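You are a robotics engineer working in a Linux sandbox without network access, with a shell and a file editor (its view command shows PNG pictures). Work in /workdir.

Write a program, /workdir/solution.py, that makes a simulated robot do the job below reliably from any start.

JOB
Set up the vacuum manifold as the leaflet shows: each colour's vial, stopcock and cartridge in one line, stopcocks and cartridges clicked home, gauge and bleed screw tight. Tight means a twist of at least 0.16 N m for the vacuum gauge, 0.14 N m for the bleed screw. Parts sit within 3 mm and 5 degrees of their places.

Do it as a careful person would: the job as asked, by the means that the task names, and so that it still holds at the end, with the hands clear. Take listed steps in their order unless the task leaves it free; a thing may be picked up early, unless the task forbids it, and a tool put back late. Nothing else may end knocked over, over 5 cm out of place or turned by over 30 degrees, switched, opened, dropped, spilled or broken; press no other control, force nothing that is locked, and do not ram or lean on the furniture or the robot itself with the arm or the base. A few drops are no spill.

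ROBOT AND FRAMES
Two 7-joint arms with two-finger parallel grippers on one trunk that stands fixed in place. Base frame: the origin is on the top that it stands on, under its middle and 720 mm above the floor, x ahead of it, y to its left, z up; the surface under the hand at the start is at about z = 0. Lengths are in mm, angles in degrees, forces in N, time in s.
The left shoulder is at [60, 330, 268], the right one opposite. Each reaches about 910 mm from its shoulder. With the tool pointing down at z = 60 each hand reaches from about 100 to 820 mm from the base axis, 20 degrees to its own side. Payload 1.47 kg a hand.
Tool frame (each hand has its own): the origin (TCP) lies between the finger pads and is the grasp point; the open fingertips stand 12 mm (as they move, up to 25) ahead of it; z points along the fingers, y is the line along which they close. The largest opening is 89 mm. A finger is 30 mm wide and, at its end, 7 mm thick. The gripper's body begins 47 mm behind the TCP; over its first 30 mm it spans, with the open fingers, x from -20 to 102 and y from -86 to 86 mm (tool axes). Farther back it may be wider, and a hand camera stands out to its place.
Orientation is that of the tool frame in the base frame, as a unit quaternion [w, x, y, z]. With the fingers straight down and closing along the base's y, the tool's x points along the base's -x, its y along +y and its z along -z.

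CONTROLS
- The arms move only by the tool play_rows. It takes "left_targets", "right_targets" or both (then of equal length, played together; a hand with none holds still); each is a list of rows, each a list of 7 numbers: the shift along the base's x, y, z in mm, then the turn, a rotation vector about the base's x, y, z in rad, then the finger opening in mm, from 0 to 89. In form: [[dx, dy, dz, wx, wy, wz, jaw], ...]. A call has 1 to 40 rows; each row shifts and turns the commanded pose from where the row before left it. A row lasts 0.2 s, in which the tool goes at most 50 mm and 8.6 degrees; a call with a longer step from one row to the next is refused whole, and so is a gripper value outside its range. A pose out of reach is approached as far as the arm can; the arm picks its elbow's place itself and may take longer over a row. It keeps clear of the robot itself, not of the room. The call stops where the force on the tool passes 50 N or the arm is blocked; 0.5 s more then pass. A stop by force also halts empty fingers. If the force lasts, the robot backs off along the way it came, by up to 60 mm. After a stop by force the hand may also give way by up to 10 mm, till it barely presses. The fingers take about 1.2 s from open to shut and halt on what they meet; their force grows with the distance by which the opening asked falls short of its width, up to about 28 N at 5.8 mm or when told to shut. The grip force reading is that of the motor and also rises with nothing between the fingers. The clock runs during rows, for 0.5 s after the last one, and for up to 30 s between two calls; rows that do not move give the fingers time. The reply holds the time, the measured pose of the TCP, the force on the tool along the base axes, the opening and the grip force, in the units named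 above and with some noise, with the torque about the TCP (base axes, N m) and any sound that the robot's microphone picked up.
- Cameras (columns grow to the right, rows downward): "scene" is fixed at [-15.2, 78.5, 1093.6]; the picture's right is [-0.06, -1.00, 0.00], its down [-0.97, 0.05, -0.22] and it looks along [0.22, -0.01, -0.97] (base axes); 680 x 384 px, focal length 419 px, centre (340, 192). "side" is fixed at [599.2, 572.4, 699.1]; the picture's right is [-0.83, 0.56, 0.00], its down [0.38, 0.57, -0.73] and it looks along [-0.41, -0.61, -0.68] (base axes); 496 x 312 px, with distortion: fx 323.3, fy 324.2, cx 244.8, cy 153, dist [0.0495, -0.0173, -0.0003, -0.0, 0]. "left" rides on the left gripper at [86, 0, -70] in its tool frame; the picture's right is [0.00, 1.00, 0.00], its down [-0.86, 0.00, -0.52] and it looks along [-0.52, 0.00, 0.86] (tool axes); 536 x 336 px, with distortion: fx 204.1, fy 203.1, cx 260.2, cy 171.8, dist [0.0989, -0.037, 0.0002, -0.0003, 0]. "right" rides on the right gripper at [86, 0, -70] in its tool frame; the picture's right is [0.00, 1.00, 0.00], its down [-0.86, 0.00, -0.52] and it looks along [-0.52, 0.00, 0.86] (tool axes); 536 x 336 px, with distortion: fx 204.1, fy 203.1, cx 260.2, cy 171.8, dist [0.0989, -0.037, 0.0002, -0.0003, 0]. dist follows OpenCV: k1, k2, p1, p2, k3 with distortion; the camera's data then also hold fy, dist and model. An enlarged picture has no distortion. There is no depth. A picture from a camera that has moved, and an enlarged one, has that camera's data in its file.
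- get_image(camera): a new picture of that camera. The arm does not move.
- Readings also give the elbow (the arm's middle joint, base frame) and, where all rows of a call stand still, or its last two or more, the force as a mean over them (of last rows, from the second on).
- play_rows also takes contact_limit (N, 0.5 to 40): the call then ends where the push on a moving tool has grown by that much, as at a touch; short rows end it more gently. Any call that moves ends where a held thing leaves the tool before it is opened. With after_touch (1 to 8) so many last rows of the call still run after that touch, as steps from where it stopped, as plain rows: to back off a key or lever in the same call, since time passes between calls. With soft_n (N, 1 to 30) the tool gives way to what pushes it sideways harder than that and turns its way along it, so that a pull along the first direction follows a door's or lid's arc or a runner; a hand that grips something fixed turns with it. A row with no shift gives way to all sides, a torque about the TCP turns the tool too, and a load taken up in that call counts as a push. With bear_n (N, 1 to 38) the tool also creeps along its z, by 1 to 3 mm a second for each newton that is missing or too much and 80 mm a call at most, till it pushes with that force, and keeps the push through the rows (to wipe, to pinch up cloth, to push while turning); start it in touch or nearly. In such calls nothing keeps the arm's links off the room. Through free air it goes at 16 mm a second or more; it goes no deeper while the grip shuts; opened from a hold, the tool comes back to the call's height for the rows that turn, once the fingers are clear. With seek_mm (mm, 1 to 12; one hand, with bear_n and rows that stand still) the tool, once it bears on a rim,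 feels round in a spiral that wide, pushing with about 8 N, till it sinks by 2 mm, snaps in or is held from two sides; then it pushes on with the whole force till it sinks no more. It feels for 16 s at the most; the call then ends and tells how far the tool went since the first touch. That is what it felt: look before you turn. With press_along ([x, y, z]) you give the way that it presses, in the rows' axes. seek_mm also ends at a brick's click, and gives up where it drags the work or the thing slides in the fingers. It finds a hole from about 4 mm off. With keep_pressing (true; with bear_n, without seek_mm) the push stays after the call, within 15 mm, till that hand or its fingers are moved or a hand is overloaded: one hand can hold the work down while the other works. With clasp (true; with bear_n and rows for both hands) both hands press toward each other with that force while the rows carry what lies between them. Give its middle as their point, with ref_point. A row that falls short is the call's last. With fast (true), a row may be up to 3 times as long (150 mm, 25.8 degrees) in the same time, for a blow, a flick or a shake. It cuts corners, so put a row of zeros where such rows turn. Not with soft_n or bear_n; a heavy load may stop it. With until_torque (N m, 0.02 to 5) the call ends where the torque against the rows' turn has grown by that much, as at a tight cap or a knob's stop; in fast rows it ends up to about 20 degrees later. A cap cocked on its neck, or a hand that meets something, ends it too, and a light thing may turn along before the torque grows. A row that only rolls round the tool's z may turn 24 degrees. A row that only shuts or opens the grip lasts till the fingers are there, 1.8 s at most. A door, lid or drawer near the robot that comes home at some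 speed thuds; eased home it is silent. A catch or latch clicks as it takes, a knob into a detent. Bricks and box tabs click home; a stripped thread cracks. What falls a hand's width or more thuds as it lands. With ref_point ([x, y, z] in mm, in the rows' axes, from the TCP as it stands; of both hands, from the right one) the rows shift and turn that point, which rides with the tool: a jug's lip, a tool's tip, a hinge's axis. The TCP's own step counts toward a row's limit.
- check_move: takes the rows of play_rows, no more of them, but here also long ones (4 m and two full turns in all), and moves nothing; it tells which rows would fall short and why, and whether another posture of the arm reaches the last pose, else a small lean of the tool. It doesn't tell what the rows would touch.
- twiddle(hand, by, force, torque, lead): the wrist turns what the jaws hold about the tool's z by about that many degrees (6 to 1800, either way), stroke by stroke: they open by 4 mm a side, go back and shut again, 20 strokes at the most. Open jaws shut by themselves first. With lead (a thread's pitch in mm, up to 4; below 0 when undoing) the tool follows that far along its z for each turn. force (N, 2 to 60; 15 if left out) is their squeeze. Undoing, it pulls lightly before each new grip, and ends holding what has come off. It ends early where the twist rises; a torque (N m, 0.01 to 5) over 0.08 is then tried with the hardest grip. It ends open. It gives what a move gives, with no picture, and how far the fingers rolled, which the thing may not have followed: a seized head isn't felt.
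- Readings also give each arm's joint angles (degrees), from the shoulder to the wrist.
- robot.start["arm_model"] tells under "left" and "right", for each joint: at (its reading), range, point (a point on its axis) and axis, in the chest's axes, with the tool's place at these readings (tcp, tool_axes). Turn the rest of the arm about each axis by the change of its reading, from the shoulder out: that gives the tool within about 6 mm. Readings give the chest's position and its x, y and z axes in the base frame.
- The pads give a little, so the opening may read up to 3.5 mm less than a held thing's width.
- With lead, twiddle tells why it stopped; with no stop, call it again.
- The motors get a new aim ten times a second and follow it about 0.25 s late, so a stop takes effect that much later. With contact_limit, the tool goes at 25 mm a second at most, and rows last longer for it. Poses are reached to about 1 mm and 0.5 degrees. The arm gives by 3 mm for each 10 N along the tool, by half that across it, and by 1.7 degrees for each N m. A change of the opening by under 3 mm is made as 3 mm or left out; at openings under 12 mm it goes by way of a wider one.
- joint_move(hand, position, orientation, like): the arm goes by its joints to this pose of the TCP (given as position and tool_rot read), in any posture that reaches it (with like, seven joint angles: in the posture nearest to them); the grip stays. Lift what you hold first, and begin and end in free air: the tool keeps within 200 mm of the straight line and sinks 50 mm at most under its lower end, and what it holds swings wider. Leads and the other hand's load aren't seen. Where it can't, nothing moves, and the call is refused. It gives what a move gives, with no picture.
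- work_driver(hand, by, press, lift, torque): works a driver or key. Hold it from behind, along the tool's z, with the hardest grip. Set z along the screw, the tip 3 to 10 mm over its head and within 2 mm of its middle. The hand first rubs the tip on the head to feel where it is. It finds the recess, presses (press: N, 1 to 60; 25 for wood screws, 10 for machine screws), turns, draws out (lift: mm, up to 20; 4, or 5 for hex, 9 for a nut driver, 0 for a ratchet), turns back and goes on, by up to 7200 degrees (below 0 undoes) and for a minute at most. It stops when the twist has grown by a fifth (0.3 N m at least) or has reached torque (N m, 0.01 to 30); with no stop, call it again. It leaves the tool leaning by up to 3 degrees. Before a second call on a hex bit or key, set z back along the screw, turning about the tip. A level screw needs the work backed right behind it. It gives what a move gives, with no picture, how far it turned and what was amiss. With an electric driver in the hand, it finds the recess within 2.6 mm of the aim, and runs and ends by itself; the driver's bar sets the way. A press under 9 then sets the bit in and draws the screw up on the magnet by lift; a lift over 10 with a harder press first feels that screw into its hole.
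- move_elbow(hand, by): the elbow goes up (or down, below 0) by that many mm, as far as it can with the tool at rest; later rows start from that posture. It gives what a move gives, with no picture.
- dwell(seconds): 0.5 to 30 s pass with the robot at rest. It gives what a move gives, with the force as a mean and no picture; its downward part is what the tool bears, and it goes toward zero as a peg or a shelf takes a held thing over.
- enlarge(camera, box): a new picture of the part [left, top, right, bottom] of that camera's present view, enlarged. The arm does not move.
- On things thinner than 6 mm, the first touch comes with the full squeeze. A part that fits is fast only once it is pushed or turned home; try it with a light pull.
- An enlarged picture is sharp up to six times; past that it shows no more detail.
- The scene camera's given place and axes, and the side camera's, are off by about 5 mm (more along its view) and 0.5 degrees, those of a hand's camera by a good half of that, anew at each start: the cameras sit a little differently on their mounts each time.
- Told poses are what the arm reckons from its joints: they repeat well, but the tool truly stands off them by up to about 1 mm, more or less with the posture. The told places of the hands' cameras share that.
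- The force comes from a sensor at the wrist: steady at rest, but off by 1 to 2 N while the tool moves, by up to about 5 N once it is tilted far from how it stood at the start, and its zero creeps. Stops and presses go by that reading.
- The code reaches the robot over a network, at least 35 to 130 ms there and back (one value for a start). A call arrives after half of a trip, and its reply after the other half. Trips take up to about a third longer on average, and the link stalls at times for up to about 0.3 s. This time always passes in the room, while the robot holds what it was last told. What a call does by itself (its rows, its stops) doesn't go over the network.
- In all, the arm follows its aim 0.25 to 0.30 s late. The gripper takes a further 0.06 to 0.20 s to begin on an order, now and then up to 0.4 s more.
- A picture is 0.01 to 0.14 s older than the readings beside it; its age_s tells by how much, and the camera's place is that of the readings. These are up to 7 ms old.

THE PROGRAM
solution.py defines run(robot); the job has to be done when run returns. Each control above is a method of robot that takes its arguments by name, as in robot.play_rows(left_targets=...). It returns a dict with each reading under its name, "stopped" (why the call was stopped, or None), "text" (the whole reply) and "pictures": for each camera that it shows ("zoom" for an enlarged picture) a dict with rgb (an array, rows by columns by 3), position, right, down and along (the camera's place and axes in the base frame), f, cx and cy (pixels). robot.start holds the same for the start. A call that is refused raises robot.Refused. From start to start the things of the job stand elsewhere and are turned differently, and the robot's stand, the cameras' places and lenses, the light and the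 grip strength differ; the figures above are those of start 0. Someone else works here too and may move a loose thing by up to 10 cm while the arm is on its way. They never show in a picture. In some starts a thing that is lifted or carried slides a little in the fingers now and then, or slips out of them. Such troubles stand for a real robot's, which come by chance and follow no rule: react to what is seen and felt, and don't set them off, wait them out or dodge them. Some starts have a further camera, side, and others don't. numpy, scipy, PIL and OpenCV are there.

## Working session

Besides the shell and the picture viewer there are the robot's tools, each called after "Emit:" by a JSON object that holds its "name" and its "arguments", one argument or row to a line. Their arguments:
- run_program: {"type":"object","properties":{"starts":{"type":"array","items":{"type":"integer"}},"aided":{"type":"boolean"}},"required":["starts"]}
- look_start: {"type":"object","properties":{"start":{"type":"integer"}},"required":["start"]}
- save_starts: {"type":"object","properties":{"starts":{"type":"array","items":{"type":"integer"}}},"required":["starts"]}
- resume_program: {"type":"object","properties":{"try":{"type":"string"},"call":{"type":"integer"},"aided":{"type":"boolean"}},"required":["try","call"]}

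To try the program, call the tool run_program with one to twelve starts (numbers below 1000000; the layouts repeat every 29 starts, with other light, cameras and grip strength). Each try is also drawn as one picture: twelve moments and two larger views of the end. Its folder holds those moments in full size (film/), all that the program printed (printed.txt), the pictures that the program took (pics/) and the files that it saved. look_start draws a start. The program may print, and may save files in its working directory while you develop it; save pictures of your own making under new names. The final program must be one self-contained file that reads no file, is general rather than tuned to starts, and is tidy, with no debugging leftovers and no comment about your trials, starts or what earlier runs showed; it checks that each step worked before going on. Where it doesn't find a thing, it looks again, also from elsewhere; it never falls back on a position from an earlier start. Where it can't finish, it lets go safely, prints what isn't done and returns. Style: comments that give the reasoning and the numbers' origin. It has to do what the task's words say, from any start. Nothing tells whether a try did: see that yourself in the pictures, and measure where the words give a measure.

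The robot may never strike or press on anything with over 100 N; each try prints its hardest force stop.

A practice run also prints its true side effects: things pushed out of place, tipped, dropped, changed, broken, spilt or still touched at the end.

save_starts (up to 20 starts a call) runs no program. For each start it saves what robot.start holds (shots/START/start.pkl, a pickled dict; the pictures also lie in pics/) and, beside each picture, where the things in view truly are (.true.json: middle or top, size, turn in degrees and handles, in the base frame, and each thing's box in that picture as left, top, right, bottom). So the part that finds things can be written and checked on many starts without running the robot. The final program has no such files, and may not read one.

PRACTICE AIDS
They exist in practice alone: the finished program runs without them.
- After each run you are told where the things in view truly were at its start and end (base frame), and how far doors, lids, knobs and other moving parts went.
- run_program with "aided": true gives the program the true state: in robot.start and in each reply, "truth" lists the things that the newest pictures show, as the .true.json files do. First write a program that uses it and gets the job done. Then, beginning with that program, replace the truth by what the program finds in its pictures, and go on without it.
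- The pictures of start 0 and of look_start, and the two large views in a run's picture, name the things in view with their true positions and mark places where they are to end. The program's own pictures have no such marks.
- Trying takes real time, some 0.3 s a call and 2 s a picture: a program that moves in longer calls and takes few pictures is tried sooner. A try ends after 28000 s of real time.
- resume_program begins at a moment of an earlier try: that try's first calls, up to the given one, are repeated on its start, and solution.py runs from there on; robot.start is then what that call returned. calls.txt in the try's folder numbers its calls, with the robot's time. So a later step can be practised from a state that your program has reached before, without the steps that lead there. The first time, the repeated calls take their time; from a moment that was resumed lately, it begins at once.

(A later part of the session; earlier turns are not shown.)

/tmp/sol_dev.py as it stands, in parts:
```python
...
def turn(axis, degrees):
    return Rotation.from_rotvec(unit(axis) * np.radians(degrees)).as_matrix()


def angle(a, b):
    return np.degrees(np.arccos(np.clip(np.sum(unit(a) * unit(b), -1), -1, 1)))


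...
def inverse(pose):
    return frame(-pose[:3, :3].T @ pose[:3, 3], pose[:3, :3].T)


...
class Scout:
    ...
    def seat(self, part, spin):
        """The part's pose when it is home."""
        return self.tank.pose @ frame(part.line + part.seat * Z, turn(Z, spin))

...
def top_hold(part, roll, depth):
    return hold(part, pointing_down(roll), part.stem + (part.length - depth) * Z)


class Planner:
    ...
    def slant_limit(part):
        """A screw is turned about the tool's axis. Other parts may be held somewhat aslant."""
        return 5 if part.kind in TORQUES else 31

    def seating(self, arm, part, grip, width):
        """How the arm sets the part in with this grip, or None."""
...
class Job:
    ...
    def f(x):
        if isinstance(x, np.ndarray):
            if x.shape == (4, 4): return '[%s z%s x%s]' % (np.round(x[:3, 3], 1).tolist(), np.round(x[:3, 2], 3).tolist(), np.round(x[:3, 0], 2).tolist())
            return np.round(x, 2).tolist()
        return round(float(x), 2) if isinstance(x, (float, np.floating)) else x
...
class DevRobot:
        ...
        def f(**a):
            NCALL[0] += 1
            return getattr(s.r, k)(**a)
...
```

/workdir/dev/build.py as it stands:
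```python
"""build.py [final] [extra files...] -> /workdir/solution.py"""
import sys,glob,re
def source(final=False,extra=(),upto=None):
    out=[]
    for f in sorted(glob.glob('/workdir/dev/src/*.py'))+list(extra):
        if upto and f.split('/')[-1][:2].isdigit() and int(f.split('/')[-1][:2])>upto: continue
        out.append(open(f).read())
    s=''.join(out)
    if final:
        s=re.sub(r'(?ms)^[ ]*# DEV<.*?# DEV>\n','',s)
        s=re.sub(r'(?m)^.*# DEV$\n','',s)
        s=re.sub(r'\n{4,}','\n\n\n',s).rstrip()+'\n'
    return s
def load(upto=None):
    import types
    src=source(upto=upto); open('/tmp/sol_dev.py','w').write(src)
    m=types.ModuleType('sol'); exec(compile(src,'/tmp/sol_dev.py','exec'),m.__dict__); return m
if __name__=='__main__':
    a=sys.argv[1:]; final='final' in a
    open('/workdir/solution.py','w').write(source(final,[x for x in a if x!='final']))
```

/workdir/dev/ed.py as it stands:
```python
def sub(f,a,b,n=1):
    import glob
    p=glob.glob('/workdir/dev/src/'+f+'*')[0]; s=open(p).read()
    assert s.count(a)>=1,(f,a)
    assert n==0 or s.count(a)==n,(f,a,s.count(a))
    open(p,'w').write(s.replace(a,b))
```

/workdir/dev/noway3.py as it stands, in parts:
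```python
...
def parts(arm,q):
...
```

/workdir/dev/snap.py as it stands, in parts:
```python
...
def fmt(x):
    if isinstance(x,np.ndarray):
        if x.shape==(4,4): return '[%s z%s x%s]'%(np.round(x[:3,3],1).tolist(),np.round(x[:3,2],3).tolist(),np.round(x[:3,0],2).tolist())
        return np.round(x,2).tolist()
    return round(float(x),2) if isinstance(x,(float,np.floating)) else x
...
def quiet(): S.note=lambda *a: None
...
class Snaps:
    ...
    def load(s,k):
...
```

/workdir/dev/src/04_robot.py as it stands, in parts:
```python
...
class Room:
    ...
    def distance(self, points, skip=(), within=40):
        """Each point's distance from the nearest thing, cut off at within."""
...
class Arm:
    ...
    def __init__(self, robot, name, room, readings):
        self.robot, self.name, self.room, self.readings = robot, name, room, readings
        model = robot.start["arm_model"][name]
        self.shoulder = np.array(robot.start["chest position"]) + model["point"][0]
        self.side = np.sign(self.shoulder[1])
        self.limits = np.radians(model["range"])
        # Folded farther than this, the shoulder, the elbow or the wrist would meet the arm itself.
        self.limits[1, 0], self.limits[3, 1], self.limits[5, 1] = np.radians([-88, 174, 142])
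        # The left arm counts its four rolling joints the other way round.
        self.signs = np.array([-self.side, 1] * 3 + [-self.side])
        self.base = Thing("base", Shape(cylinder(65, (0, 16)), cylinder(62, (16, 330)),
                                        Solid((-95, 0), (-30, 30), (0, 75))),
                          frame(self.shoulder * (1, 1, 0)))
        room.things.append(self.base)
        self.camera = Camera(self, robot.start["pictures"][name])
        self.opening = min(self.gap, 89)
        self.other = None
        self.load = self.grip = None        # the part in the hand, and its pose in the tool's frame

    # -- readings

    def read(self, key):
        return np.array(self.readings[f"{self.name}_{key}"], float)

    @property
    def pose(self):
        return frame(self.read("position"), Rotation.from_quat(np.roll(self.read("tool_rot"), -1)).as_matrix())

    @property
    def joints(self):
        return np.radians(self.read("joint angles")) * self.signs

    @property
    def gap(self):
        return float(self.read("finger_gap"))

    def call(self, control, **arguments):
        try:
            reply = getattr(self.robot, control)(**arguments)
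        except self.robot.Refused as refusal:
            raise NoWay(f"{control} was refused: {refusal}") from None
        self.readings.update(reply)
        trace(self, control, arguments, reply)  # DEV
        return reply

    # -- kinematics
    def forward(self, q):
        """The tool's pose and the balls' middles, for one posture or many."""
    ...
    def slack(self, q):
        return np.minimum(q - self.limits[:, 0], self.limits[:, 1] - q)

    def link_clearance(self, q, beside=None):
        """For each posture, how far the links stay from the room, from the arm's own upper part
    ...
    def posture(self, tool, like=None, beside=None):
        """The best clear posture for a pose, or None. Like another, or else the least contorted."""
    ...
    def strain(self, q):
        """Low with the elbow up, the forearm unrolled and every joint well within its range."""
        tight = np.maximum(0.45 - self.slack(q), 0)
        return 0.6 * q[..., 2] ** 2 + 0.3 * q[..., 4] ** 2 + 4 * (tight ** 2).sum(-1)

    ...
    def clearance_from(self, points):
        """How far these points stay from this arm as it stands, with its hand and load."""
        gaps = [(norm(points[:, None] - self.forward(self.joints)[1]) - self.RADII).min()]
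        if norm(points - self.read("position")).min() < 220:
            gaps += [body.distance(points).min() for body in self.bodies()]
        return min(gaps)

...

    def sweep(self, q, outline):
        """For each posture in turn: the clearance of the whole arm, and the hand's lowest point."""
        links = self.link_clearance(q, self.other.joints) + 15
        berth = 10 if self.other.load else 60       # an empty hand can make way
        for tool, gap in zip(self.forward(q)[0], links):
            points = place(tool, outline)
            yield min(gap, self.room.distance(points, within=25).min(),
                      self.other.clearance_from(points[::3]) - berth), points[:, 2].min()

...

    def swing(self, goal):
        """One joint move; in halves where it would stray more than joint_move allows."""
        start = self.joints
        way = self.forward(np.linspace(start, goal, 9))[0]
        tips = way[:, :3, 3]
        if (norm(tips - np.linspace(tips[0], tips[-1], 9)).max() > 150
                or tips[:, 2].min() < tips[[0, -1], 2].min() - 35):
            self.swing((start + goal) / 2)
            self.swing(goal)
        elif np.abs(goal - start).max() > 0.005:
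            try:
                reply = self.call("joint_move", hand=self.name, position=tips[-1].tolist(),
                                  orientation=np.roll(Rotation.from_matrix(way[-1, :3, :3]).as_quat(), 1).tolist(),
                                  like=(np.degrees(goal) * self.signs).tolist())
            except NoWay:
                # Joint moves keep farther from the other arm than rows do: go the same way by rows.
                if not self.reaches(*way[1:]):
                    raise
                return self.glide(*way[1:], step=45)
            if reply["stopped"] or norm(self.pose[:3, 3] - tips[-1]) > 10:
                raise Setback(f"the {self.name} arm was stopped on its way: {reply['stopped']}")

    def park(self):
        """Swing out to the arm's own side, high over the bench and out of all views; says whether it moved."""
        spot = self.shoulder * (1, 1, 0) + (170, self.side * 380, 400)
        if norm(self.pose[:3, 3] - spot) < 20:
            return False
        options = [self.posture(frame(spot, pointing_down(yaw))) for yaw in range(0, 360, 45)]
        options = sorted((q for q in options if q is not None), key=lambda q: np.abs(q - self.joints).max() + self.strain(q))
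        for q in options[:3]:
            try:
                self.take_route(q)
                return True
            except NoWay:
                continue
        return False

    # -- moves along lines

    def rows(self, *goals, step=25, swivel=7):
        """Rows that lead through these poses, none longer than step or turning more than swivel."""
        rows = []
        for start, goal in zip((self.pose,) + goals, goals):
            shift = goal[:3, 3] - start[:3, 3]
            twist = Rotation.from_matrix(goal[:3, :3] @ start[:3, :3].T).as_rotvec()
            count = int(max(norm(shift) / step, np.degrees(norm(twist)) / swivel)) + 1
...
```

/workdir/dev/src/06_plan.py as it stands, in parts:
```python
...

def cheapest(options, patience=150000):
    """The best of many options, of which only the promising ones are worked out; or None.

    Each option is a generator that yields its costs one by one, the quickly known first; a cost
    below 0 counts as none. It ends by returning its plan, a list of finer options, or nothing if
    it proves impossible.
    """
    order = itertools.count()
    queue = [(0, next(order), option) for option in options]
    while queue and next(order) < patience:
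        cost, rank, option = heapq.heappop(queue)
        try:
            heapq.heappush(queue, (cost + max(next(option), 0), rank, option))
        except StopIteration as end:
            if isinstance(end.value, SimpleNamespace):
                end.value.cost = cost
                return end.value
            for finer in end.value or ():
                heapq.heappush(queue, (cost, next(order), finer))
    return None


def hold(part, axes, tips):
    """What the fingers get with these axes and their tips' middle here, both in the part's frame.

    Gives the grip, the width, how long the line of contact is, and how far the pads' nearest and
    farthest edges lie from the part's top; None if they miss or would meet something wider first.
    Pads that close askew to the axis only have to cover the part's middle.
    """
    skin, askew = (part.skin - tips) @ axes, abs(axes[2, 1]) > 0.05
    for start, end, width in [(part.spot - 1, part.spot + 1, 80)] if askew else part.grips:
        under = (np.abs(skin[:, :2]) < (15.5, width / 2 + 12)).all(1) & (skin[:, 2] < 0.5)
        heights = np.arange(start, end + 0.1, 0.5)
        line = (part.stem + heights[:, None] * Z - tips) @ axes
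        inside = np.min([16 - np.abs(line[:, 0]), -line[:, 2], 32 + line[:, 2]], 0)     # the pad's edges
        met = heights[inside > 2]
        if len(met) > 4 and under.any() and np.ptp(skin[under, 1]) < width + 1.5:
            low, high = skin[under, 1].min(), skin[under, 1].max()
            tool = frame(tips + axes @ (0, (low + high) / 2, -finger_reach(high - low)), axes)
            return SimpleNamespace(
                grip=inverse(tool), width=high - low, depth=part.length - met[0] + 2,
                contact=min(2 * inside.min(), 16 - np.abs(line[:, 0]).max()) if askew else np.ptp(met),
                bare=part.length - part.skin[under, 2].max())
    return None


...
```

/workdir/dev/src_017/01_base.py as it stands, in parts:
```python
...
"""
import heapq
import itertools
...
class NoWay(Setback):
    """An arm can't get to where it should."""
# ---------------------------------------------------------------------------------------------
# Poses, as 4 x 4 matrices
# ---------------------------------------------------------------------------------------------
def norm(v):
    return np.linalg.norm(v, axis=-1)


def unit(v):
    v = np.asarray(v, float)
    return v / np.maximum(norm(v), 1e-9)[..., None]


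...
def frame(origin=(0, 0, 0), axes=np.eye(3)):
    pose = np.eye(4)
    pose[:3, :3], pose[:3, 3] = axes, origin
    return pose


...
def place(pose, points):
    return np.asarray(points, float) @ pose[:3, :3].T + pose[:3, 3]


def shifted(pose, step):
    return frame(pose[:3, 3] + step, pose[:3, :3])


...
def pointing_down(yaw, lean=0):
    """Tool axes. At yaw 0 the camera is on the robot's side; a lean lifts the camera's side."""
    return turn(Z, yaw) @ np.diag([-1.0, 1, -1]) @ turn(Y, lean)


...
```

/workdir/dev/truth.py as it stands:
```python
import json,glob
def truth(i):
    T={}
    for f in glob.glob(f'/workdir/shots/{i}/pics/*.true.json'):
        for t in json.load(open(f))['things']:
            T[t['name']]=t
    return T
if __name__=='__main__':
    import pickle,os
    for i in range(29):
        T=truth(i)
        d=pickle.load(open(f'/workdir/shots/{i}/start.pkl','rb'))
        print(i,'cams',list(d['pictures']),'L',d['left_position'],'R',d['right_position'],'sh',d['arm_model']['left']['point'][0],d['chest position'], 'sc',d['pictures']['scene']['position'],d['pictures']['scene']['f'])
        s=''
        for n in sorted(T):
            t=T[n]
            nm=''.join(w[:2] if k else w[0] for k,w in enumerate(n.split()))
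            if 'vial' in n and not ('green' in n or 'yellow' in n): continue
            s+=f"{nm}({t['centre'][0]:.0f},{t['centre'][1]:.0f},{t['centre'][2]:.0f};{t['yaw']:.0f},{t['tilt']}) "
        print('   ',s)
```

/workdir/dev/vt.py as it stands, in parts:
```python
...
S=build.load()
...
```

```bash
cd /workdir && cat dev/ed.py dev/noway3.py && sed -n 1,200p dev/snap.py && cat dev/tplan.py && python -c "
import pickle
s=pickle.load(open('shots/0/start.pkl','rb'));print(s['arm_model']['left']['range'])"
```

```text
def sub(f,a,b,n=1):
    import glob
    p=glob.glob('/workdir/dev/src/'+f+'*')[0]; s=open(p).read()
    assert s.count(a)>=1,(f,a)
    assert n==0 or s.count(a)==n,(f,a,s.count(a))
    open(p,'w').write(s.replace(a,b))
import sys,time
sys.path.insert(0,'/workdir/dev')
from snap import *
np.set_printoptions(precision=1,suppress=True,linewidth=200)
def parts(arm,q):
    self=arm; q=q[None]
    tool, balls = self.forward(q)
    room = self.room.distance(balls, (self.base, self.load), 100) - self.RADII
    column = self.base.distance(balls[:, 6:]) - self.RADII[6:]
    ends = tool[:, None, :3, 3] + self.ENDS @ tool[:, :3, :3].transpose(0, 2, 1)
    lower, radii = np.concatenate([balls[:, 7:], ends], 1), np.r_[self.RADII[7:], self.END_RADII]
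    own = S.norm(lower[:, :, None] - balls[:, None, :3]) - radii[:, None] - self.RADII[:3]
    t2, others = self.other.forward(self.other.joints)
    others, r2 = np.r_[others, S.place(t2, self.ENDS)], np.r_[self.RADII, self.END_RADII]
    oth=(S.norm(balls[:, :, None] - others) - self.RADII[:, None] - r2).min()-15
    pts=S.place(tool[0],arm.outline())
    near=min([(t.distance(pts).min(),t.name) for t in arm.room.things if t.pose is not None])
    return 'tcp %s z %s q %s | room %.0f col %.0f own %.0f floor %.0f othercol %.0f other %.0f | hand-room %.1f %s hand-other %.0f low %.0f'%(tool[0,:3,3],np.round(tool[0,:3,2],2),np.degrees(q[0]).round(),room.min(),column.min(),own.min(),(balls[...,2]-self.RADII).min()-20,(self.other.base.distance(lower)-radii).min()-70,oth,near[0],near[1],arm.other.clearance_from(pts[::3]),pts[:,2].min())
if __name__=='__main__':
  for spec in sys.argv[1:]:
    d,ks=spec.split(':'); R=Snaps(d)
    for k in ks.split(','):
        f,a,kw=R.load(int(k)); arm=f.__self__
        print('==',d,k,arm.name,'load',arm.load and arm.load.name,'other at',arm.other.pose[:3,3],'other load',arm.other.load and arm.other.load.name)
        print(' start',parts(arm,arm.joints)); print(' goal ',parts(arm,a[0]))
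        t=time.time(); r=arm.route(a[0]); print(' route',None if r is None else len(r),'%.1fs'%(time.time()-t))
"""R=Snaps('016_start0'); job,call,args=R.load(k) restores the world at snapshot @k with the CURRENT source."""
import sys,pickle,glob,json,numpy as np,cv2
sys.path.insert(0,'/workdir/dev')
from vt import S,draw,label,mont,geo
from types import SimpleNamespace
def fmt(x):
    if isinstance(x,np.ndarray):
        if x.shape==(4,4): return '[%s z%s x%s]'%(np.round(x[:3,3],1).tolist(),np.round(x[:3,2],3).tolist(),np.round(x[:3,0],2).tolist())
        return np.round(x,2).tolist()
    return round(float(x),2) if isinstance(x,(float,np.floating)) else x
def loud(): S.note=lambda *a: print(*[fmt(x) for x in a])
def quiet(): S.note=lambda *a: None
loud()
class Snaps:
    def __init__(s,d):
        s.dir=glob.glob(f'/workdir/runs/{d}')[0]; s.start=int(s.dir.split('start')[-1]); s.snaps=[]
        with open(s.dir+'/snaps.pkl','rb') as f:
            while True:
                try: s.snaps.append(pickle.load(f))
                except Exception: break
        s.files=sorted(glob.glob(s.dir+'/pics/*_zoom.png'),key=lambda f:int(f.split('/')[-1].split('_')[0]))
        class R:
            start=pickle.load(open(f'/workdir/shots/{s.start%29}/start.pkl','rb'))
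            class Refused(Exception): pass
        s.job=S.Job(R)
    def arms(s,w):
        s.job.arms[0].readings.update(w['readings'])
        for a,(load,grip,opening,corr,gains) in zip(s.job.arms,w['arms']):
            a.load,a.grip,a.opening=s.unpack(load),None if grip is None else grip.copy(),opening
            a.camera.correction=corr
            if gains is not None: a.camera.gains=gains
    def unpack(s,x):
        if isinstance(x,tuple) and x and isinstance(x[0],str):
            if x[0]=='@arm': return s.job.arms[x[1]=='right']
            if x[0]=='@thing': return s.job.room.things[x[1]]
            if x[0]=='@ns': return SimpleNamespace(**{k:s.unpack(v) for k,v in x[1].items()})
            if x[0]=='@view':
                s.arms(x[3]); v=S.View([geo.load(s.files[i]) for i in x[2]],s.job.arms[x[1]=='right'].camera); v.files=[s.files[i] for i in x[2]]; return v
        if isinstance(x,list): return [s.unpack(y) for y in x]
        return x
    def load(s,k):
        sn=s.snaps[k]; w=sn['world']; job=s.job
        args=s.unpack(sn['args']); kw={q:s.unpack(v) for q,v in sn['kw'].items()}
        s.arms(w)
        for t,p,l in zip(job.room.things,w['poses'],w['leads']):
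            t.pose=p
            if hasattr(t,'leads'): t.leads=list(l)
        job.scout.home.clear(); job.scout.home.update(s.unpack(w['home']))
        job.planner.failures[:]=[tuple(f) for f in s.unpack(w['failures'])]; job.planner.known.clear()
        S.TRUTH.clear(); S.TRUTH.update(w['truth']); S.NCALL[0]=w['call']
        owner={'Scout':job.scout,'Planner':job.planner,'Arm':s.unpack(sn['self']),'Job':job}[sn['cls']]
        s.truth=w['truth']; s.name=sn['name']; s.args=args; s.kw=kw
        return getattr(owner,sn['name']),args,kw
    def redo(s,k):
        f,a,kw=s.load(k); return f(*a,**kw)
    def find(s,name): return [k for k,x in enumerate(s.snaps) if x['name']==name]
    def show(s,k,size=300):
        """pictures of a snapshot's fit, after redoing it"""
        f,a,kw=s.load(k); r=f(*a,**kw); sc=s.job.scout
        if s.name=='fit_grip': thing=a[0].load; pose=a[0].pose@a[0].grip
        else: thing=a[0]; pose=r if isinstance(r,np.ndarray) else thing.pose
        if pose is None: return [label(cv2.resize(np.clip(v.rgb,0,255).astype(np.uint8)[...,::-1],(size,size)),f'{k} none') for v in a[1]]
        return [label(draw(v,thing.shape,pose,size,screens=sc.screens(),span=max(2.6*thing.shape.radius,60) if thing.shape.radius<100 else 250),f'{s.start}@{k} {s.name} {thing.name}') for v in a[1][:4]]
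def sheet(ims,cols=5,out='/workdir/view/a.png'):
    while len(ims)%cols: ims.append(np.zeros_like(ims[0]))
    cv2.imwrite(out,np.vstack([np.hstack(ims[i:i+cols]) for i in range(0,len(ims),cols)]))
if __name__=='__main__':
    ims=[]
    for spec in sys.argv[1:]:
        d,ks=spec.split(':'); R=Snaps(d)
        for k in ks.split(','): ims+=R.show(int(k))
    sheet(ims,min(len(ims),4))
import sys; sys.path.insert(0,'/workdir/dev')
from rv import *
from multiprocessing import Pool
import os
def state(d):
    f=f'/tmp/state_{d}.pkl'
    if os.path.exists(f'/workdir/runs/{d}/state.pkl'): return pickle.load(open(f'/workdir/runs/{d}/state.pkl','rb'))
    if not os.path.exists(f):
        r=Run(d); sc=r.sc; quiet(); V=[r.view(i) for i in range(4)]
        for t in sc.holders+sc.leaflets: t.pose=None
        sc.find_furniture(V); sc.lid.pose=sc.find_line(sc.lid,V); sc.take_stock(V)
        for p in sc.parts:
            U=r.used(p.name)
            if len(U)>1 and all(v.shows(p.middle) for v in U[:2]):
                q=sc.locate(p,U[:2]); p.pose=p.pose if q is None else q
        pickle.dump([t.pose for t in sc.room.things],open(f,'wb'))
    return pickle.load(open(f,'rb'))
def world(d):
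    start=int(d.split('start')[1])
    class R: start=pickle.load(open(f'/workdir/shots/{int(d.split("start")[1])%29}/start.pkl','rb'))
    room=S.Room(); rd=dict(R.start); A=[S.Arm(R,n,room,rd) for n in('left','right')]; A[0].other,A[1].other=A[1],A[0]
    sc=S.Scout(room,A)
    for t,p in zip(room.things,state(d)): t.pose=p
    return sc
def one(d):
    quiet(); sc=world(d); pl=S.Planner(sc); s=f"{d} (layout {int(d.split('start')[1])%29}) tank {sc.tank.pose[:2,3].round()}\n"
    P=sc.parts
    for group in (P[:4],[sc.lid],P[12:],P[4:8],P[8:12]):
        for p in group:
            if p.pose is None: s+=f'   {p.name} no pose\n'; continue
            t0=time.time(); pl.known={}; plan=pl.picking(p); dt=time.time()-t0
            if plan is None: s+=f'   {p.name:16s} {p.middle.round()} NONE {dt:.1f}s\n'
            else:
                t=plan.way[0]; top=S.place(plan.grip,p.length*S.Z)
                line=f"   {p.name:16s} {p.middle.round()} {plan.arm.name[0]} {plan.use:9s} cost {plan.cost:.1f} tilt {S.angle(t[:3,2],-S.Z):.0f} slope {np.degrees(np.arcsin(t[2,1])):.0f} z {t[2,3]:.1f} w {plan.width:.1f}/{plan.opening:.0f} top {top.round(1)} up {plan.way[2][2,3]-plan.way[1][2,3]:.0f} {dt:.1f}s\n"
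                if 'all' in sys.argv or plan.cost>(4.2 if plan.use=='pass' else 2.2) or dt>5: s+=line
            p.pose=sc.seat(p,p.spins[0]); sc.home.add(p)
    return s
if __name__=='__main__':
    runs=[a for a in sys.argv[1:] if a!='all'] or [d.split('/')[-1] for d in sorted(glob.glob('/workdir/runs/015*'))]
    for s in Pool(2).imap(one,runs): print(s,end='',flush=True)
[[-175.0, 175.0], [-116.0, 118.0], [-175.0, 175.0], [-3.0, 181.0], [-175.0, 175.0], [-95.0, 178.0], [-175.0, 175.0]]
```

```bash
cd /workdir && cp -r dev/src dev/src_018 && cat > /tmp/p1.py <<'EOF'
import sys; sys.path.insert(0,'/workdir/dev')
from ed import sub
import re
# move cheapest to base
p='/workdir/dev/src/06_plan.py'; s=open(p).read()
a=s.index('def cheapest'); b=s.index('def hold(')
ch=s[a:b]; open(p,'w').write(s[:a]+s[b:])
open('/workdir/dev/src/01_base.py','a').write('\n\n'+ch.rstrip()+'\n')
sub('01','# Poses, as 4 x 4 matrices','# Poses, as 4 x 4 matrices, and a search')
sub('04','np.radians([-88, 174, 142])','np.radians([-88, 171, 142])')
p='/workdir/dev/src/04_robot.py'; s=open(p).read()
a=s.index('    def sweep('); b=s.index('    def swing(')
s=s[:a]+'''    def sweep(self, q, outline, berth):
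        """For each posture in turn: the clearance of the whole arm, and the hand's lowest point."""
        links = self.link_clearance(q, self.other.joints) + 15
        for tool, gap in zip(self.forward(q)[0], links):
            points = place(tool, outline)
            yield min(gap, self.room.distance(points, within=25).min(),
                      self.other.clearance_from(points[::3]) - berth), points[:, 2].min()

    def stations(self, q, rolls):
        """Postures to go by, near this one: raised, drawn in, tucked in high up, and chance ones."""
        tool = self.forward(q)[0]
        outward = (tool[:3, 3] - self.shoulder) * (1, 1, 0)
        found = [self.posture(shifted(tool, rise * Z + draw * (unit(outward) * 380 - outward)), q)
                 for rise in (60, 140, 260) for draw in (0, 0.6)]
        found += [np.array([np.arctan2(outward[1], outward[0]), -0.6, 0, 2.15, 0, 1.59, roll]) for roll in rolls]
        found += list(q + np.random.default_rng(0).normal(0, 0.35, (14, 7)))
        return [v for v in found if v is not None and self.slack(v).min() > 0.05]

    def route(self, goal, berth):
        """Postures that lead to the goal on straight lines in joint space, or None."""
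        start, outline = self.joints, self.outline()
        gaps, lows = zip(*self.sweep(np.array([start, goal]), outline, berth))
        if gaps[1] < 3:
            return None

        def clear(a, b):
            count = int(norm(np.diff(self.forward(np.linspace(a, b, 6))[0][:, :3, 3], axis=0)).sum() / 18
                        + np.abs(b - a).max() / 0.15) + 3
            q = np.linspace(a, b, count)
            q = q[np.argsort(np.abs(np.arange(count) - count / 2) % 4, kind="stable")]
            # An end that lies close to something lowers the demands, but only in its own vicinity.
            away = np.stack([norm(q - start), norm(q - goal)], 1)
            need_gap = np.minimum((np.array(gaps) - 1 + 20 * away).min(1), 14)
            need_low = np.minimum((np.array(lows) - 3 + 60 * away).min(1), self.HIGH)
            return all(gap >= g and low >= h for (gap, low), g, h in
                       zip(self.sweep(q, outline, berth), need_gap, need_low))

        if clear(start, goal):
            return [goal]
        stations = [goal] + [q for end in (start, goal) for q in self.stations(end, (start[6], goal[6])) if clear(q, q)]
        waiting = set(range(len(stations)))

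        def leg(way, k):
            yield norm(stations[k] - way[-1]) + norm(goal - stations[k]) - norm(goal - way[-1]) + 0.3 * (k > 0)
            if k not in waiting or not clear(way[-1], stations[k]):
                return None
            waiting.remove(k)
            way = way + [stations[k]]
            return [leg(way, j) for j in waiting] if k else SimpleNamespace(way=way[1:])

        plan = cheapest(leg([start], k) for k in range(1, len(stations)))
        return plan and plan.way

    def travel(self, goal):
        """Go to a posture. The other arm makes way where it comes near and holds nothing."""
        if not (self.other.load or self.other.parked):
            try:
                return self.take_route(goal, 60)
            except NoWay:
                self.other.park()
        self.take_route(goal)

    def take_route(self, goal, berth=10):
        route = self.route(goal, berth)
        if route is None:
            raise NoWay(f"the {self.name} arm has no clear way")
        for q in route:
            self.swing(q)

'''+s[b:]
a=s.index('    def park('); b=s.index('    # -- moves along lines')
s=s[:a]+'''    @property
    def parked(self):
        return norm(self.pose[:3, 3] - self.resting_place) < 20

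    def park(self):
        """Swing out to the arm's own side, if there is a way."""
        options = [self.posture(frame(self.resting_place, pointing_down(yaw))) for yaw in range(0, 360, 45)]
        options = sorted((q for q in options if q is not None), key=lambda q: np.abs(q - self.joints).max() + self.strain(q))
        for q in options[:3]:
            with contextlib.suppress(NoWay):
                if not self.parked:
                    self.take_route(q)

'''+s[b:]
open(p,'w').write(s)
sub('04','''        self.side = np.sign(self.shoulder[1])
''','''        self.side = np.sign(self.shoulder[1])
        self.resting_place = self.shoulder * (1, 1, 0) + (170, self.side * 380, 400)     # out of all views
''')
sub('01','import heapq','import contextlib\nimport heapq')
EOF
python /tmp/p1.py && sed -i 's/r=arm.route(a\[0\])/r=arm.route(a[0],10)/' dev/noway3.py && cat dev/vt.py | head -20 && python dev/build.py && python dev/noway3.py 018_start59:106,109 018_start64:25,71 018_start66:41 018_start67:17,30,42
```

```text
# offline vision tools
import sys,glob,json,numpy as np,cv2,time
sys.path.insert(0,'/workdir/dev')
import build,geo
from mont import mont
from truth import truth
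S=build.load()
class Cam:
    def __init__(s): s.correction=np.eye(4); s.gain=None
    def balance(s,rgb):
        if s.gain is None:
            m=np.median(rgb,(0,1)); s.gain=(m.mean()/m*[.94,1,1.04]).astype(np.float32)
        return s.gain
def view(files,cam=None):
    if isinstance(files,str): files=[files]
    return S.View([geo.load(f) for f in files],cam or Cam())
def draw(v,shape,pose,size=300,span=None,gain=1.2,screens=()):
    c=S.place(pose,shape.middle); uv=v.pixel(c); mm=(c-v.eye)@v.pose[:3,2]/v.f
    span=span or 2.3*shape.radius; k=size/(span/mm)
    M=np.array([[k,0,size/2-k*uv[0]],[0,k,size/2-k*uv[1]]])
== 018_start59 106 right load None other at [229.9 709.2 399.8] other load None
 start tcp [ 229.5 -709.7  399.4] z [-0.  0. -1.] q [-52. -11. -12. 100.  -2.  91. 116.] | room 28 col 292 own 242 floor 176 othercol 787 other 460 | hand-room 308.2 base hand-other 897 low 374
 goal  tcp [214.8 226.4  92.9] z [ 0.   0.1 -1. ] q [ 97.  28. -25. 107.  18.  42. 160.] | room 28 col 276 own 232 floor 176 othercol 4 other 65 | hand-room 26.5 manifold lid hand-other 63 low 66
 route 3 1.3s
== 018_start59 109 right load None other at [230.7 709.4 400.5] other load None
 start tcp [ 229.5 -709.7  399.4] z [-0.  0. -1.] q [-52. -11. -12. 100.  -2.  91. 116.] | room 28 col 292 own 242 floor 176 othercol 787 other 462 | hand-room 308.2 base hand-other 900 low 374
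 goal  tcp [215.1 226.7  92.9] z [ 0.   0.1 -1. ] q [ 73.  26.   1. 108.   0.  41.  -8.] | room 28 col 275 own 232 floor 176 othercol 1 other 65 | hand-room 26.4 manifold lid hand-other 63 low 66
 route 2 0.6s
== 018_start64 25 right load None other at [229.3 709.6 400.8] other load None
 start tcp [ 229.8 -710.1  399.4] z [ 0. -0. -1.] q [-51. -11. -13. 100.  -2.  90. 116.] | room 28 col 292 own 241 floor 176 othercol 787 other 459 | hand-room 308.1 base hand-other 896 low 374
 goal  tcp [257.8 304.2 153.2] z [-0.  0. -1.] q [72. 44.  2. 66. -1. 70.  2.] | room 28 col 356 own 270 floor 176 othercol 12 other 71 | hand-room 49.7 yellow vial hand-other 71 low 128
 route 2 0.6s
== 018_start64 71 left load yellow stopcock other at [328.  112.  228.7] other load None
 start tcp [330.5 220.5 189.8] z [-0.  -0.7 -0.7] q [ 17. -29.  -6. 158. -51.  74. -70.] | room 28 col 100 own 115 floor 176 othercol 491 other 147 | hand-room 106.0 vacuum gauge hand-other 60 low 139
 goal  tcp [319.8 -19.9 174.7] z [-0.  0. -1.] q [-49.  -3.  -4. 129.  -0.  54.  36.] | room 28 col 206 own 199 floor 176 othercol 176 other -91 | hand-room 21.5 manifold lid hand-other -26 low 132
 route None 0.0s
== 018_start66 41 right load manifold lid other at [230.9 708.8 400.1] other load None
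 start tcp [171.5 190.3 101. ] z [ 0.   0.2 -1. ] q [113.  19. -36. 124.  20.  31. 165.] | room 28 col 227 own 208 floor 176 othercol 4 other 74 | hand-room 38.4 tank hand-other 68 low 55
 goal  tcp [361.7 113.3 158.2] z [-0.  -0.2 -1. ] q [ 55.  24.   4.  95.  -8.  71. -28.] | room 28 col 300 own 247 floor 176 othercol 157 other 223 | hand-room 20.1 tank hand-other 219 low 112
 route 2 0.6s
== 018_start67 17 right load None other at [229.3 710.4 399.9] other load None
 start tcp [328.9  31.9 131.8] z [-0.3 -0.  -0.9] q [ 49.  13.  -2. 116.  14.  66.  40.] | room 28 col 248 own 221 floor 176 othercol 233 other 310 | hand-room 23.2 tank hand-other 290 low 102
 goal  tcp [259.3 368.3 152.9] z [ 0.1  0.1 -1. ] q [74. 58.  1. 43. -4. 74. 26.] | room 28 col 379 own 275 floor 176 othercol 1 other 49 | hand-room 49.5 blue vial hand-other 62 low 126
 route 1 0.1s
== 018_start67 30 right load None other at [229.  709.6 399.7] other load None
 start tcp [ 230.4 -709.8  399.4] z [-0. -0. -1.] q [-51. -11. -12. 100.  -2.  90. 116.] | room 28 col 292 own 242 floor 176 othercol 787 other 460 | hand-room 308.6 base hand-other 896 low 374
 goal  tcp [262.7 367.  152.9] z [ 0.   0.1 -1. ] q [72. 57.  4. 45. -3. 72. -2.] | room 28 col 378 own 275 floor 176 othercol 13 other 59 | hand-room 49.5 blue vial hand-other 68 low 126
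 route 2 0.7s
== 018_start67 42 right load None other at [229.3 709.5 399.8] other load None
 start tcp [ 230.4 -709.8  399.4] z [-0. -0. -1.] q [-51. -11. -12. 100.  -2.  90. 116.] | room 28 col 292 own 242 floor 176 othercol 787 other 459 | hand-room 308.6 base hand-other 896 low 374
 goal  tcp [261.2 367.4 152.9] z [ 0.1  0.1 -1. ] q [  66.   58.   20.   45.  -18.   74. -164.] | room 28 col 379 own 275 floor 176 othercol 1 other 60 | hand-room 49.5 blue vial hand-other 62 low 126
 route 2 2.4s
```

```bash
cd /workdir && cat > /tmp/p2.py <<'EOF'
import sys; sys.path.insert(0,'/workdir/dev')
from ed import sub
# B
sub('06','''    for start, end, width in [(part.spot - 1, part.spot + 1, 80)] if askew else part.grips:
        under = (np.abs(skin[:, :2]) < (15.5, width / 2 + 12)).all(1) & (skin[:, 2] < 0.5)
        heights = np.arange(start, end + 0.1, 0.5)
        line = (part.stem + heights[:, None] * Z - tips) @ axes
        inside = np.min([16 - np.abs(line[:, 0]), -line[:, 2], 32 + line[:, 2]], 0)     # the pad's edges
        met = heights[inside > 2]
''','''    heights = np.arange(0, part.length + 0.1, 0.5)
    line = (part.stem + heights[:, None] * Z - tips) @ axes
    inside = np.min([16 - np.abs(line[:, 0]), -line[:, 2], 32 + line[:, 2]], 0)     # of the pad's edges
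    for start, end, width in [(part.spot - 1, part.spot + 1, 80)] if askew else part.grips:
        under = (np.abs(skin[:, :2]) < (15.5, width / 2 + 12)).all(1) & (skin[:, 2] < 0.5)
        stretch = (start <= heights) & (heights <= end)
        met = heights[stretch & (inside > 2)]
''')
sub('06','''            return SimpleNamespace(
                grip=inverse(tool), width=high - low, depth=part.length - met[0] + 2,
                contact=min(2 * inside.min(), 16 - np.abs(line[:, 0]).max()) if askew else np.ptp(met),
                bare=''','''            cover = min(2 * inside[stretch].min(), 16 - np.abs(line[stretch, 0]).max())
            return SimpleNamespace(
                grip=inverse(tool), width=high - low, contact=cover if askew else np.ptp(met),
                depth=part.length - heights[inside > 2][0] + 2, bare=''')
# D planner
sub('06','''        if angle(grip[:3, 2], -Z) > self.slant_limit(part):
            return None
''','''        # A stopcock's lever has to face the hand's camera, or it could not be aimed.
        if angle(grip[:3, 2], -Z) > self.slant_limit(part) or (part.kind == "stopcock" and grip[0, 0] < 0.6):
            return None
''')
sub('06','''        rolls = range(0, 360, 90 if part.kind == "stopcock" else 30)
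        return cheapest((option''','''        rolls = [180] if part.kind == "stopcock" else range(0, 360, 30)
        return cheapest((option''')
sub('06','''        plain = top_hold(part, 90, part.head)
        setters = [] if aside else [arm for arm in self.arms if part.kind in ("stopcock", "lid")
                                    or self.seating(arm, part, plain.grip, plain.width)]
''','''        plain = top_hold(part, 180, part.head)
        setters = [] if aside else [arm for arm in self.arms if part.kind == "lid"
                                    or self.seating(arm, part, plain.grip, plain.width)]
''')
EOF
python /tmp/p2.py && python dev/build.py && cat > /tmp/t1.py <<'EOF'
import sys; sys.path.insert(0,'/workdir/dev')
from snap import *
import time
quiet()
R=Snaps('018_start64'); f,a,kw=R.load(71); arm=f.__self__.other
arm.take_route=lambda q,berth=10: print('route', len(arm.route(q,berth) or []))
t=time.time(); arm.park(); print(time.time()-t)
sc=R.job.scout; pl=R.job.planner
for p in sc.parts[4:5]+sc.parts[8:9]:
    for d in range(p.head,5,-2):
        h=S.top_hold(p,180,d); print(p.name,d,h and (round(h.width,1),h.depth,h.contact,round(h.bare,1),fmt(h.grip)))
# feasibility of stopcock seating for tank places
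from truth import truth
for i in range(29):
    T={t['name']:t for t in truth(i)} if isinstance(truth(i),list) else truth(i)
    t=T['manifold tank']; c=t['centre']
    sc.tank.pose=S.frame([c[0],c[1],0],S.turn(S.Z,t['yaw'])); sc.lid.pose=sc.seat(sc.lid,0)
    for p in sc.parts: p.pose=None
    for p in sc.parts[12:]: p.pose=sc.seat(p,0)
    for x in sc.holders+sc.leaflets: x.pose=None
    sc.wall.pose=S.frame([700,0,0])
    out=[]
    for p in sc.parts[4:8]:
        pl.known.clear(); h=S.top_hold(p,180,p.head)
        out.append([ (lambda s: s and round(s.cost,1))(pl.seating(a,p,h.grip,h.width)) for a in R.job.arms])
    print(i,np.round(c[:2]),t['yaw'],out)
EOF
python /tmp/t1.py
```

```text
route 3
route 3
route 3
7.080638885498047
red stopcock 10 (np.float64(12.9), np.float64(9.5), np.float64(7.5), np.float64(0.0), '[[0.0, 0.0, 43.5] z[0.0, 0.0, -1.0] x[1.0, -0.0, 0.0]]')
red stopcock 8 (np.float64(12.9), np.float64(7.5), np.float64(5.5), np.float64(0.0), '[[0.0, 0.0, 45.5] z[0.0, 0.0, -1.0] x[1.0, -0.0, 0.0]]')
red stopcock 6 (np.float64(12.9), np.float64(5.5), np.float64(3.5), np.float64(0.0), '[[0.0, 0.0, 47.5] z[0.0, 0.0, -1.0] x[1.0, -0.0, 0.0]]')
red cartridge 15 (np.float64(20.9), np.float64(14.5), np.float64(2.5), np.float64(0.0), '[[0.0, 0.0, 83.5] z[0.0, 0.0, -1.0] x[1.0, -0.0, 0.0]]')
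red cartridge 13 (np.float64(20.9), np.float64(12.5), np.float64(2.5), np.float64(0.0), '[[0.0, 0.0, 85.5] z[0.0, 0.0, -1.0] x[1.0, -0.0, 0.0]]')
red cartridge 11 (np.float64(20.9), np.float64(10.5), np.float64(2.5), np.float64(0.0), '[[0.0, 0.0, 87.5] z[0.0, 0.0, -1.0] x[1.0, -0.0, 0.0]]')
red cartridge 9 (np.float64(20.9), np.float64(8.5), np.float64(2.5), np.float64(0.0), '[[0.0, 0.0, 89.5] z[0.0, 0.0, -1.0] x[1.0, -0.0, 0.0]]')
red cartridge 7 (np.float64(20.9), np.float64(6.5), np.float64(2.5), np.float64(0.0), '[[0.0, 0.0, 91.5] z[0.0, 0.0, -1.0] x[1.0, -0.0, 0.0]]')Traceback (most recent call last):
  File "/tmp/t1.py", line 16, in <module>
    t=T['manifold tank']; c=t['centre']
      ~^^^^^^^^^^^^^^^^^
KeyError: 'manifold tank'
```

```bash
cd /workdir && cat dev/truth.py; python -c "
import sys; sys.path.insert(0,'dev')
from truth import truth
t=truth(0); print(type(t), list(t)[:30])"
```

```text
import json,glob
def truth(i):
    T={}
    for f in glob.glob(f'/workdir/shots/{i}/pics/*.true.json'):
        for t in json.load(open(f))['things']:
            T[t['name']]=t
    return T
if __name__=='__main__':
    import pickle,os
    for i in range(29):
        T=truth(i)
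        d=pickle.load(open(f'/workdir/shots/{i}/start.pkl','rb'))
        print(i,'cams',list(d['pictures']),'L',d['left_position'],'R',d['right_position'],'sh',d['arm_model']['left']['point'][0],d['chest position'], 'sc',d['pictures']['scene']['position'],d['pictures']['scene']['f'])
        s=''
        for n in sorted(T):
            t=T[n]
            nm=''.join(w[:2] if k else w[0] for k,w in enumerate(n.split()))
            if 'vial' in n and not ('green' in n or 'yellow' in n): continue
            s+=f"{nm}({t['centre'][0]:.0f},{t['centre'][1]:.0f},{t['centre'][2]:.0f};{t['yaw']:.0f},{t['tilt']}) "
        print('   ',s)
<class 'dict'> ['manifold lid', 'red collection vial', 'yellow collection vial', 'green collection vial', 'blue collection vial', 'vacuum gauge', 'bleed screw', 'red stopcock', 'yellow stopcock', 'green stopcock', 'blue stopcock', 'red cartridge', 'yellow cartridge', 'green cartridge', 'blue cartridge', 'leaflet']
```

```bash
cd /workdir && cat > /tmp/t1.py <<'EOF'
import sys; sys.path.insert(0,'/workdir/dev')
from snap import *
import time
quiet()
R=Snaps('018_start64'); f,a,kw=R.load(71)
sc=R.job.scout; pl=R.job.planner
for x in (250,280,330,380):
  for y in range(-150,351,50):
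    sc.tank.pose=S.frame([x,y,0],S.turn(S.Z,-90)); sc.lid.pose=sc.seat(sc.lid,0)
    for p in sc.parts: p.pose=None
    for p in sc.parts[12:]: p.pose=sc.seat(p,0)
    for t in sc.holders+sc.leaflets: t.pose=None
    sc.wall.pose=S.frame([700,0,0])
    out=[]
    for p in sc.parts[4:8]:
        pl.known.clear(); h=S.top_hold(p,180,p.head)
        out.append([ (lambda s: s and round(float(s.cost),1))(pl.seating(a,p,h.grip,h.width)) for a in R.job.arms])
    print(x,y,out)
EOF
python /tmp/t1.py
```

```text
250 -150 [[None, None], [0.0, 0.0], [0.0, 0.3], [None, 1.1]]
250 -100 [[None, None], [0.0, 0.0], [0.0, 0.0], [0.0, 0.2]]
250 -50 [[None, None], [0.0, 0.0], [0.5, 0.0], [0.0, 0.0]]
250 0 [[None, None], [0.0, 0.0], [0.0, 0.0], [0.2, 0.0]]
250 50 [[None, None], [0.0, 0.4], [0.0, 0.0], [0.0, 0.0]]
250 100 [[None, None], [0.0, 0.0], [0.0, 0.0], [0.0, 0.0]]
250 150 [[None, None], [0.3, 0.0], [0.0, 0.0], [0.0, 0.0]]
250 200 [[None, None], [1.5, None], [0.5, 0.0], [0.1, 0.0]]
250 250 [[None, None], [None, None], [None, None], [0.6, 0.0]]
250 300 [[None, None], [None, None], [2.1, None], [None, None]]
250 350 [[None, None], [None, None], [None, None], [None, None]]
280 -150 [[None, None], [0.0, 0.0], [0.0, 0.1], [0.0, 0.3]]
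280 -100 [[None, None], [0.0, 0.0], [0.0, 0.0], [0.0, 0.0]]
280 -50 [[None, None], [0.0, 0.0], [0.0, 0.0], [0.0, 0.0]]
280 0 [[None, None], [0.0, 0.0], [0.0, 0.0], [0.0, 0.0]]
280 50 [[None, None], [0.0, 0.0], [0.0, 0.0], [0.0, 0.0]]
280 100 [[None, None], [0.0, 0.0], [0.0, 0.0], [0.0, 0.0]]
280 150 [[None, None], [0.1, 0.0], [0.0, 0.0], [0.0, 0.0]]
280 200 [[None, None], [0.4, 0.0], [0.1, 0.0], [0.0, 0.0]]
280 250 [[None, None], [0.9, None], [0.5, None], [0.1, 0.0]]
280 300 [[None, None], [None, None], [1.0, None], [0.6, None]]
280 350 [[None, None], [None, None], [None, None], [1.1, None]]
330 -150 [[None, None], [0.0, 0.0], [0.0, 0.0], [0.0, 0.0]]
330 -100 [[None, None], [0.0, 0.0], [0.0, 0.0], [0.0, 0.0]]
330 -50 [[None, None], [0.1, 0.0], [0.0, 0.0], [0.0, 0.0]]
330 0 [[None, None], [0.0, 0.7], [0.7, 0.0], [0.0, 0.0]]
330 50 [[None, None], [0.0, 0.0], [0.0, 0.1], [0.0, 0.0]]
330 100 [[None, None], [0.0, 0.0], [0.0, 0.0], [0.0, 0.0]]
330 150 [[None, None], [0.0, 0.0], [0.0, 0.0], [0.0, 0.0]]
330 200 [[None, None], [0.0, 0.0], [0.0, 0.0], [0.0, 0.0]]
330 250 [[None, None], [0.2, 0.0], [0.0, 0.0], [0.0, 0.0]]
330 300 [[None, None], [0.5, None], [0.2, 0.0], [0.0, 0.0]]
330 350 [[None, None], [0.2, None], [0.4, None], [0.6, 0.0]]
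380 -150 [[None, None], [0.0, 0.0], [0.0, 0.0], [0.0, 0.0]]
380 -100 [[None, None], [0.0, 0.0], [0.0, 0.0], [0.0, 0.0]]
380 -50 [[None, None], [0.0, 0.0], [0.0, 0.0], [0.0, 0.0]]
380 0 [[None, None], [None, 0.0], [0.0, None], [0.0, 0.0]]
380 50 [[None, None], [0.0, 0.0], [0.0, 0.0], [0.0, 0.0]]
380 100 [[None, None], [0.0, 0.0], [0.0, 0.0], [0.0, 0.0]]
380 150 [[None, None], [0.0, 0.0], [0.0, 0.0], [0.0, 0.0]]
380 200 [[None, None], [0.0, 0.0], [0.0, 0.0], [0.0, 0.0]]
380 250 [[None, None], [0.0, 0.0], [0.0, 0.0], [0.0, 0.0]]
380 300 [[None, None], [0.3, None], [0.1, 0.0], [0.0, 0.0]]
380 350 [[None, None], [0.1, None], [0.3, None], [0.1, 0.0]]
```

```bash
cd /workdir && grep -n "PASS\|SET \|fit_grip" runs/018_start59/log.txt | cut -c1-260 | tail -40
```

```text
484:SET green stopcock right [[320.6, 190.0, 147.6] z[0.0, -0.005, -1.0] x[0.0, -1.0, 0.0]] cost 0.0
489:@79 fit_grip
490:fit_grip green stopcock 1 0.72 tip,top moved [[-0.22, -0.2, 0.26], [0.84, -0.11, 0.29]] grip [[-0.3, -2.9, 43.9] z[0.043, 0.003, -0.999] x[0.0, 1.0, 0.0]] pic #357 err [-0.4, -0.7, 0.6] tilt 2/0 yaw -90.0
530:PASS yellow stopcock left [[329.8, 25.4, 174.5] z[-0.0, -0.707, -0.707] x[-0.0, -0.71, 0.71]] cost 0.02 grip [[0.0, -2.6, 43.5] z[0.0, 0.0, -1.0] x[0.0, 1.0, 0.0]]
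535:@87 fit_grip
536:fit_grip yellow stopcock 2 0.77 tip,top moved [[0.33, 0.16, 0.76], [0.33, 0.15, 1.19]] grip [[0.9, -2.4, 21.1] z[1.0, -0.004, 0.013] x[-0.0, 0.95, 0.31]] pic #390 err [-0.1, -0.8, 0.4] tilt 46/45 yaw -68.0
538:@88 fit_grip
539:fit_grip yellow stopcock 3 0.71 tip,top moved [[-0.16, -0.17, 0.02], [-0.16, -0.1, -0.04]] grip [[0.7, -2.6, 21.1] z[1.0, -0.001, 0.012] x[-0.0, 0.95, 0.3]] pic #393 err [0.2, -0.7, -0.7] tilt 46/45 yaw -68.0
548:SET yellow stopcock right [[320.7, 231.4, 147.7] z[-0.0, 0.0, -1.0] x[0.0, -1.0, -0.0]] cost 0.0
553:@91 fit_grip
554:fit_grip yellow stopcock 1 0.76 tip,top moved [[-0.11, -0.17, 0.32], [0.82, -0.19, 0.33]] grip [[-0.3, -2.9, 44.0] z[0.033, -0.001, -0.999] x[-0.0, 1.0, -0.0]] pic #406 err [0.1, -1.2, 0.3] tilt 2/1 yaw -92.0
592:PASS blue stopcock left [[330.0, 26.3, 174.9] z[-0.0, -0.744, -0.668] x[-0.01, -0.67, 0.74]] cost 0.03 grip [[0.0, -2.6, 43.5] z[0.0, 0.0, -1.0] x[0.0, 1.0, 0.0]]
598:@98 fit_grip
599:fit_grip blue stopcock 2 0.78 tip,top moved [[-0.47, 0.35, 1.28], [-0.5, 0.22, 1.52]] grip [[-0.6, -2.1, 21.7] z[0.993, -0.013, 0.114] x[-0.02, 0.95, 0.31]] pic #440 err [-0.1, -1.4, -0.6] tilt 48/48 yaw -67.0
601:@99 fit_grip
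602:fit_grip blue stopcock 3 0.72 tip,top moved [[-0.35, -0.09, 0.07], [-0.34, -0.21, -0.04]] grip [[-0.9, -2.2, 21.8] z[0.994, -0.018, 0.11] x[-0.02, 0.96, 0.29]] pic #443 err [0.1, -1.4, -0.7] tilt 48/48 yaw -67.0
611:SET blue stopcock right [[320.7, 147.1, 147.7] z[0.0, -0.007, -1.0] x[0.0, -1.0, 0.01]] cost 0.0
617:@102 fit_grip
618:fit_grip blue stopcock 1 0.74 tip,top moved [[-0.62, -0.1, 0.02], [0.65, -0.12, 0.06]] grip [[-0.8, -2.8, 43.7] z[0.053, -0.001, -0.999] x[-0.0, 1.0, -0.0]] pic #457 err [-0.1, -0.9, 0.2] tilt 3/1 yaw -92.0
695:PASS green cartridge right [[330.0, -12.1, 182.5] z[0.0, 0.693, -0.721] x[0.0, 0.72, 0.69]] cost 0.0 grip [[0.0, 0.0, 83.5] z[0.0, 0.0, -1.0] x[-0.0, -1.0, 0.0]]
700:@119 fit_grip
701:fit_grip green cartridge 2 0.7 tip,top moved [[0.12, 0.01, 0.03], [0.12, 0.52, 0.14]] grip [[-36.5, 0.1, 18.9] z[0.999, 0.006, -0.04] x[0.01, -1.0, -0.01]] pic #513 err [0.3, 1.2, 0.4] tilt 44/44 yaw -90.0
708:PASS green cartridge right [[329.7, -112.3, 182.4] z[-0.0, 0.693, -0.721] x[-0.01, 0.72, 0.69]] cost 0.25 grip [[0.0, 0.0, 83.5] z[0.0, 0.0, -1.0] x[-0.0, -1.0, 0.0]]
712:@122 fit_grip
713:fit_grip green cartridge 2 0.68 tip,top moved [[-0.02, -0.0, -0.22], [-0.02, -0.33, -0.27]] grip [[-36.5, 0.1, 18.7] z[0.999, 0.002, -0.041] x[0.0, -1.0, -0.01]] pic #521 err [0.2, 0.5, 0.3] tilt 44/44 yaw -90.0
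749:PASS yellow cartridge right [[330.1, -28.9, 167.5] z[-0.0, 0.69, -0.724] x[-0.0, 0.72, 0.69]] cost 0.0 grip [[0.0, 0.0, 83.5] z[0.0, 0.0, -1.0] x[-0.0, -1.0, 0.0]]
754:@130 fit_grip
755:fit_grip yellow cartridge 2 0.79 tip,top moved [[0.02, 0.23, -0.36], [-0.01, 0.46, -0.92]] grip [[-14.0, 0.1, 19.6] z[0.998, 0.005, -0.057] x[0.0, -1.0, -0.0]] pic #553 err [-0.1, 0.4, 0.5] tilt 43/42 yaw -134.0
762:PASS yellow cartridge right [[329.8, -128.5, 167.2] z[-0.0, 0.687, -0.727] x[-0.0, 0.73, 0.69]] cost 0.25 grip [[0.0, 0.0, 83.5] z[0.0, 0.0, -1.0] x[-0.0, -1.0, 0.0]]
766:@133 fit_grip
767:fit_grip yellow cartridge 2 0.85 tip,top moved [[-0.15, -0.02, 0.4], [-0.17, -0.01, 0.01]] grip [[-14.1, 0.1, 20.0] z[0.998, 0.005, -0.062] x[0.0, -1.0, -0.0]] pic #561 err [0.4, 0.7, -0.0] tilt 43/43 yaw -135.0
803:PASS blue cartridge right [[329.9, -12.2, 182.8] z[0.0, 0.69, -0.723] x[0.0, 0.72, 0.69]] cost 0.0 grip [[0.0, 0.0, 83.5] z[0.0, 0.0, -1.0] x[-0.0, -1.0, 0.0]]
808:@141 fit_grip
809:fit_grip blue cartridge 2 0.78 tip,top moved [[0.14, -0.08, -0.0], [0.15, 0.39, 0.28]] grip [[-36.5, 0.2, 19.4] z[0.999, 0.003, -0.044] x[0.0, -1.0, 0.0]] pic #593 err [0.3, 1.1, 0.4] tilt 44/44 yaw -91.0
816:PASS blue cartridge right [[329.7, -112.4, 182.8] z[-0.0, 0.692, -0.722] x[-0.0, 0.72, 0.69]] cost 0.25 grip [[0.0, 0.0, 83.5] z[0.0, 0.0, -1.0] x[-0.0, -1.0, 0.0]]
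820:@144 fit_grip
821:fit_grip blue cartridge 2 0.82 tip,top moved [[-0.07, 0.06, 0.19], [-0.07, 0.07, 0.29]] grip [[-36.6, 0.2, 19.6] z[0.999, 0.003, -0.042] x[0.0, -1.0, 0.0]] pic #601 err [0.2, 0.6, -0.1] tilt 44/44 yaw -91.0
854:PASS yellow cartridge right [[329.8, -11.4, 252.2] z[0.0, 0.689, -0.725] x[0.01, 0.72, 0.69]] cost 0.35 grip [[0.0, 0.0, 83.5] z[0.0, 0.0, -1.0] x[-0.0, -1.0, 0.0]]
860:@151 fit_grip
861:fit_grip yellow cartridge 2 0.76 tip,top moved [[-0.38, 0.22, -0.17], [-0.34, 0.66, 0.59]] grip [[-37.2, 0.6, 18.4] z[0.999, 0.001, -0.041] x[0.0, -1.0, 0.0]] pic #633 err [0.5, 0.8, -0.1] tilt 44/44 yaw -144.0
```

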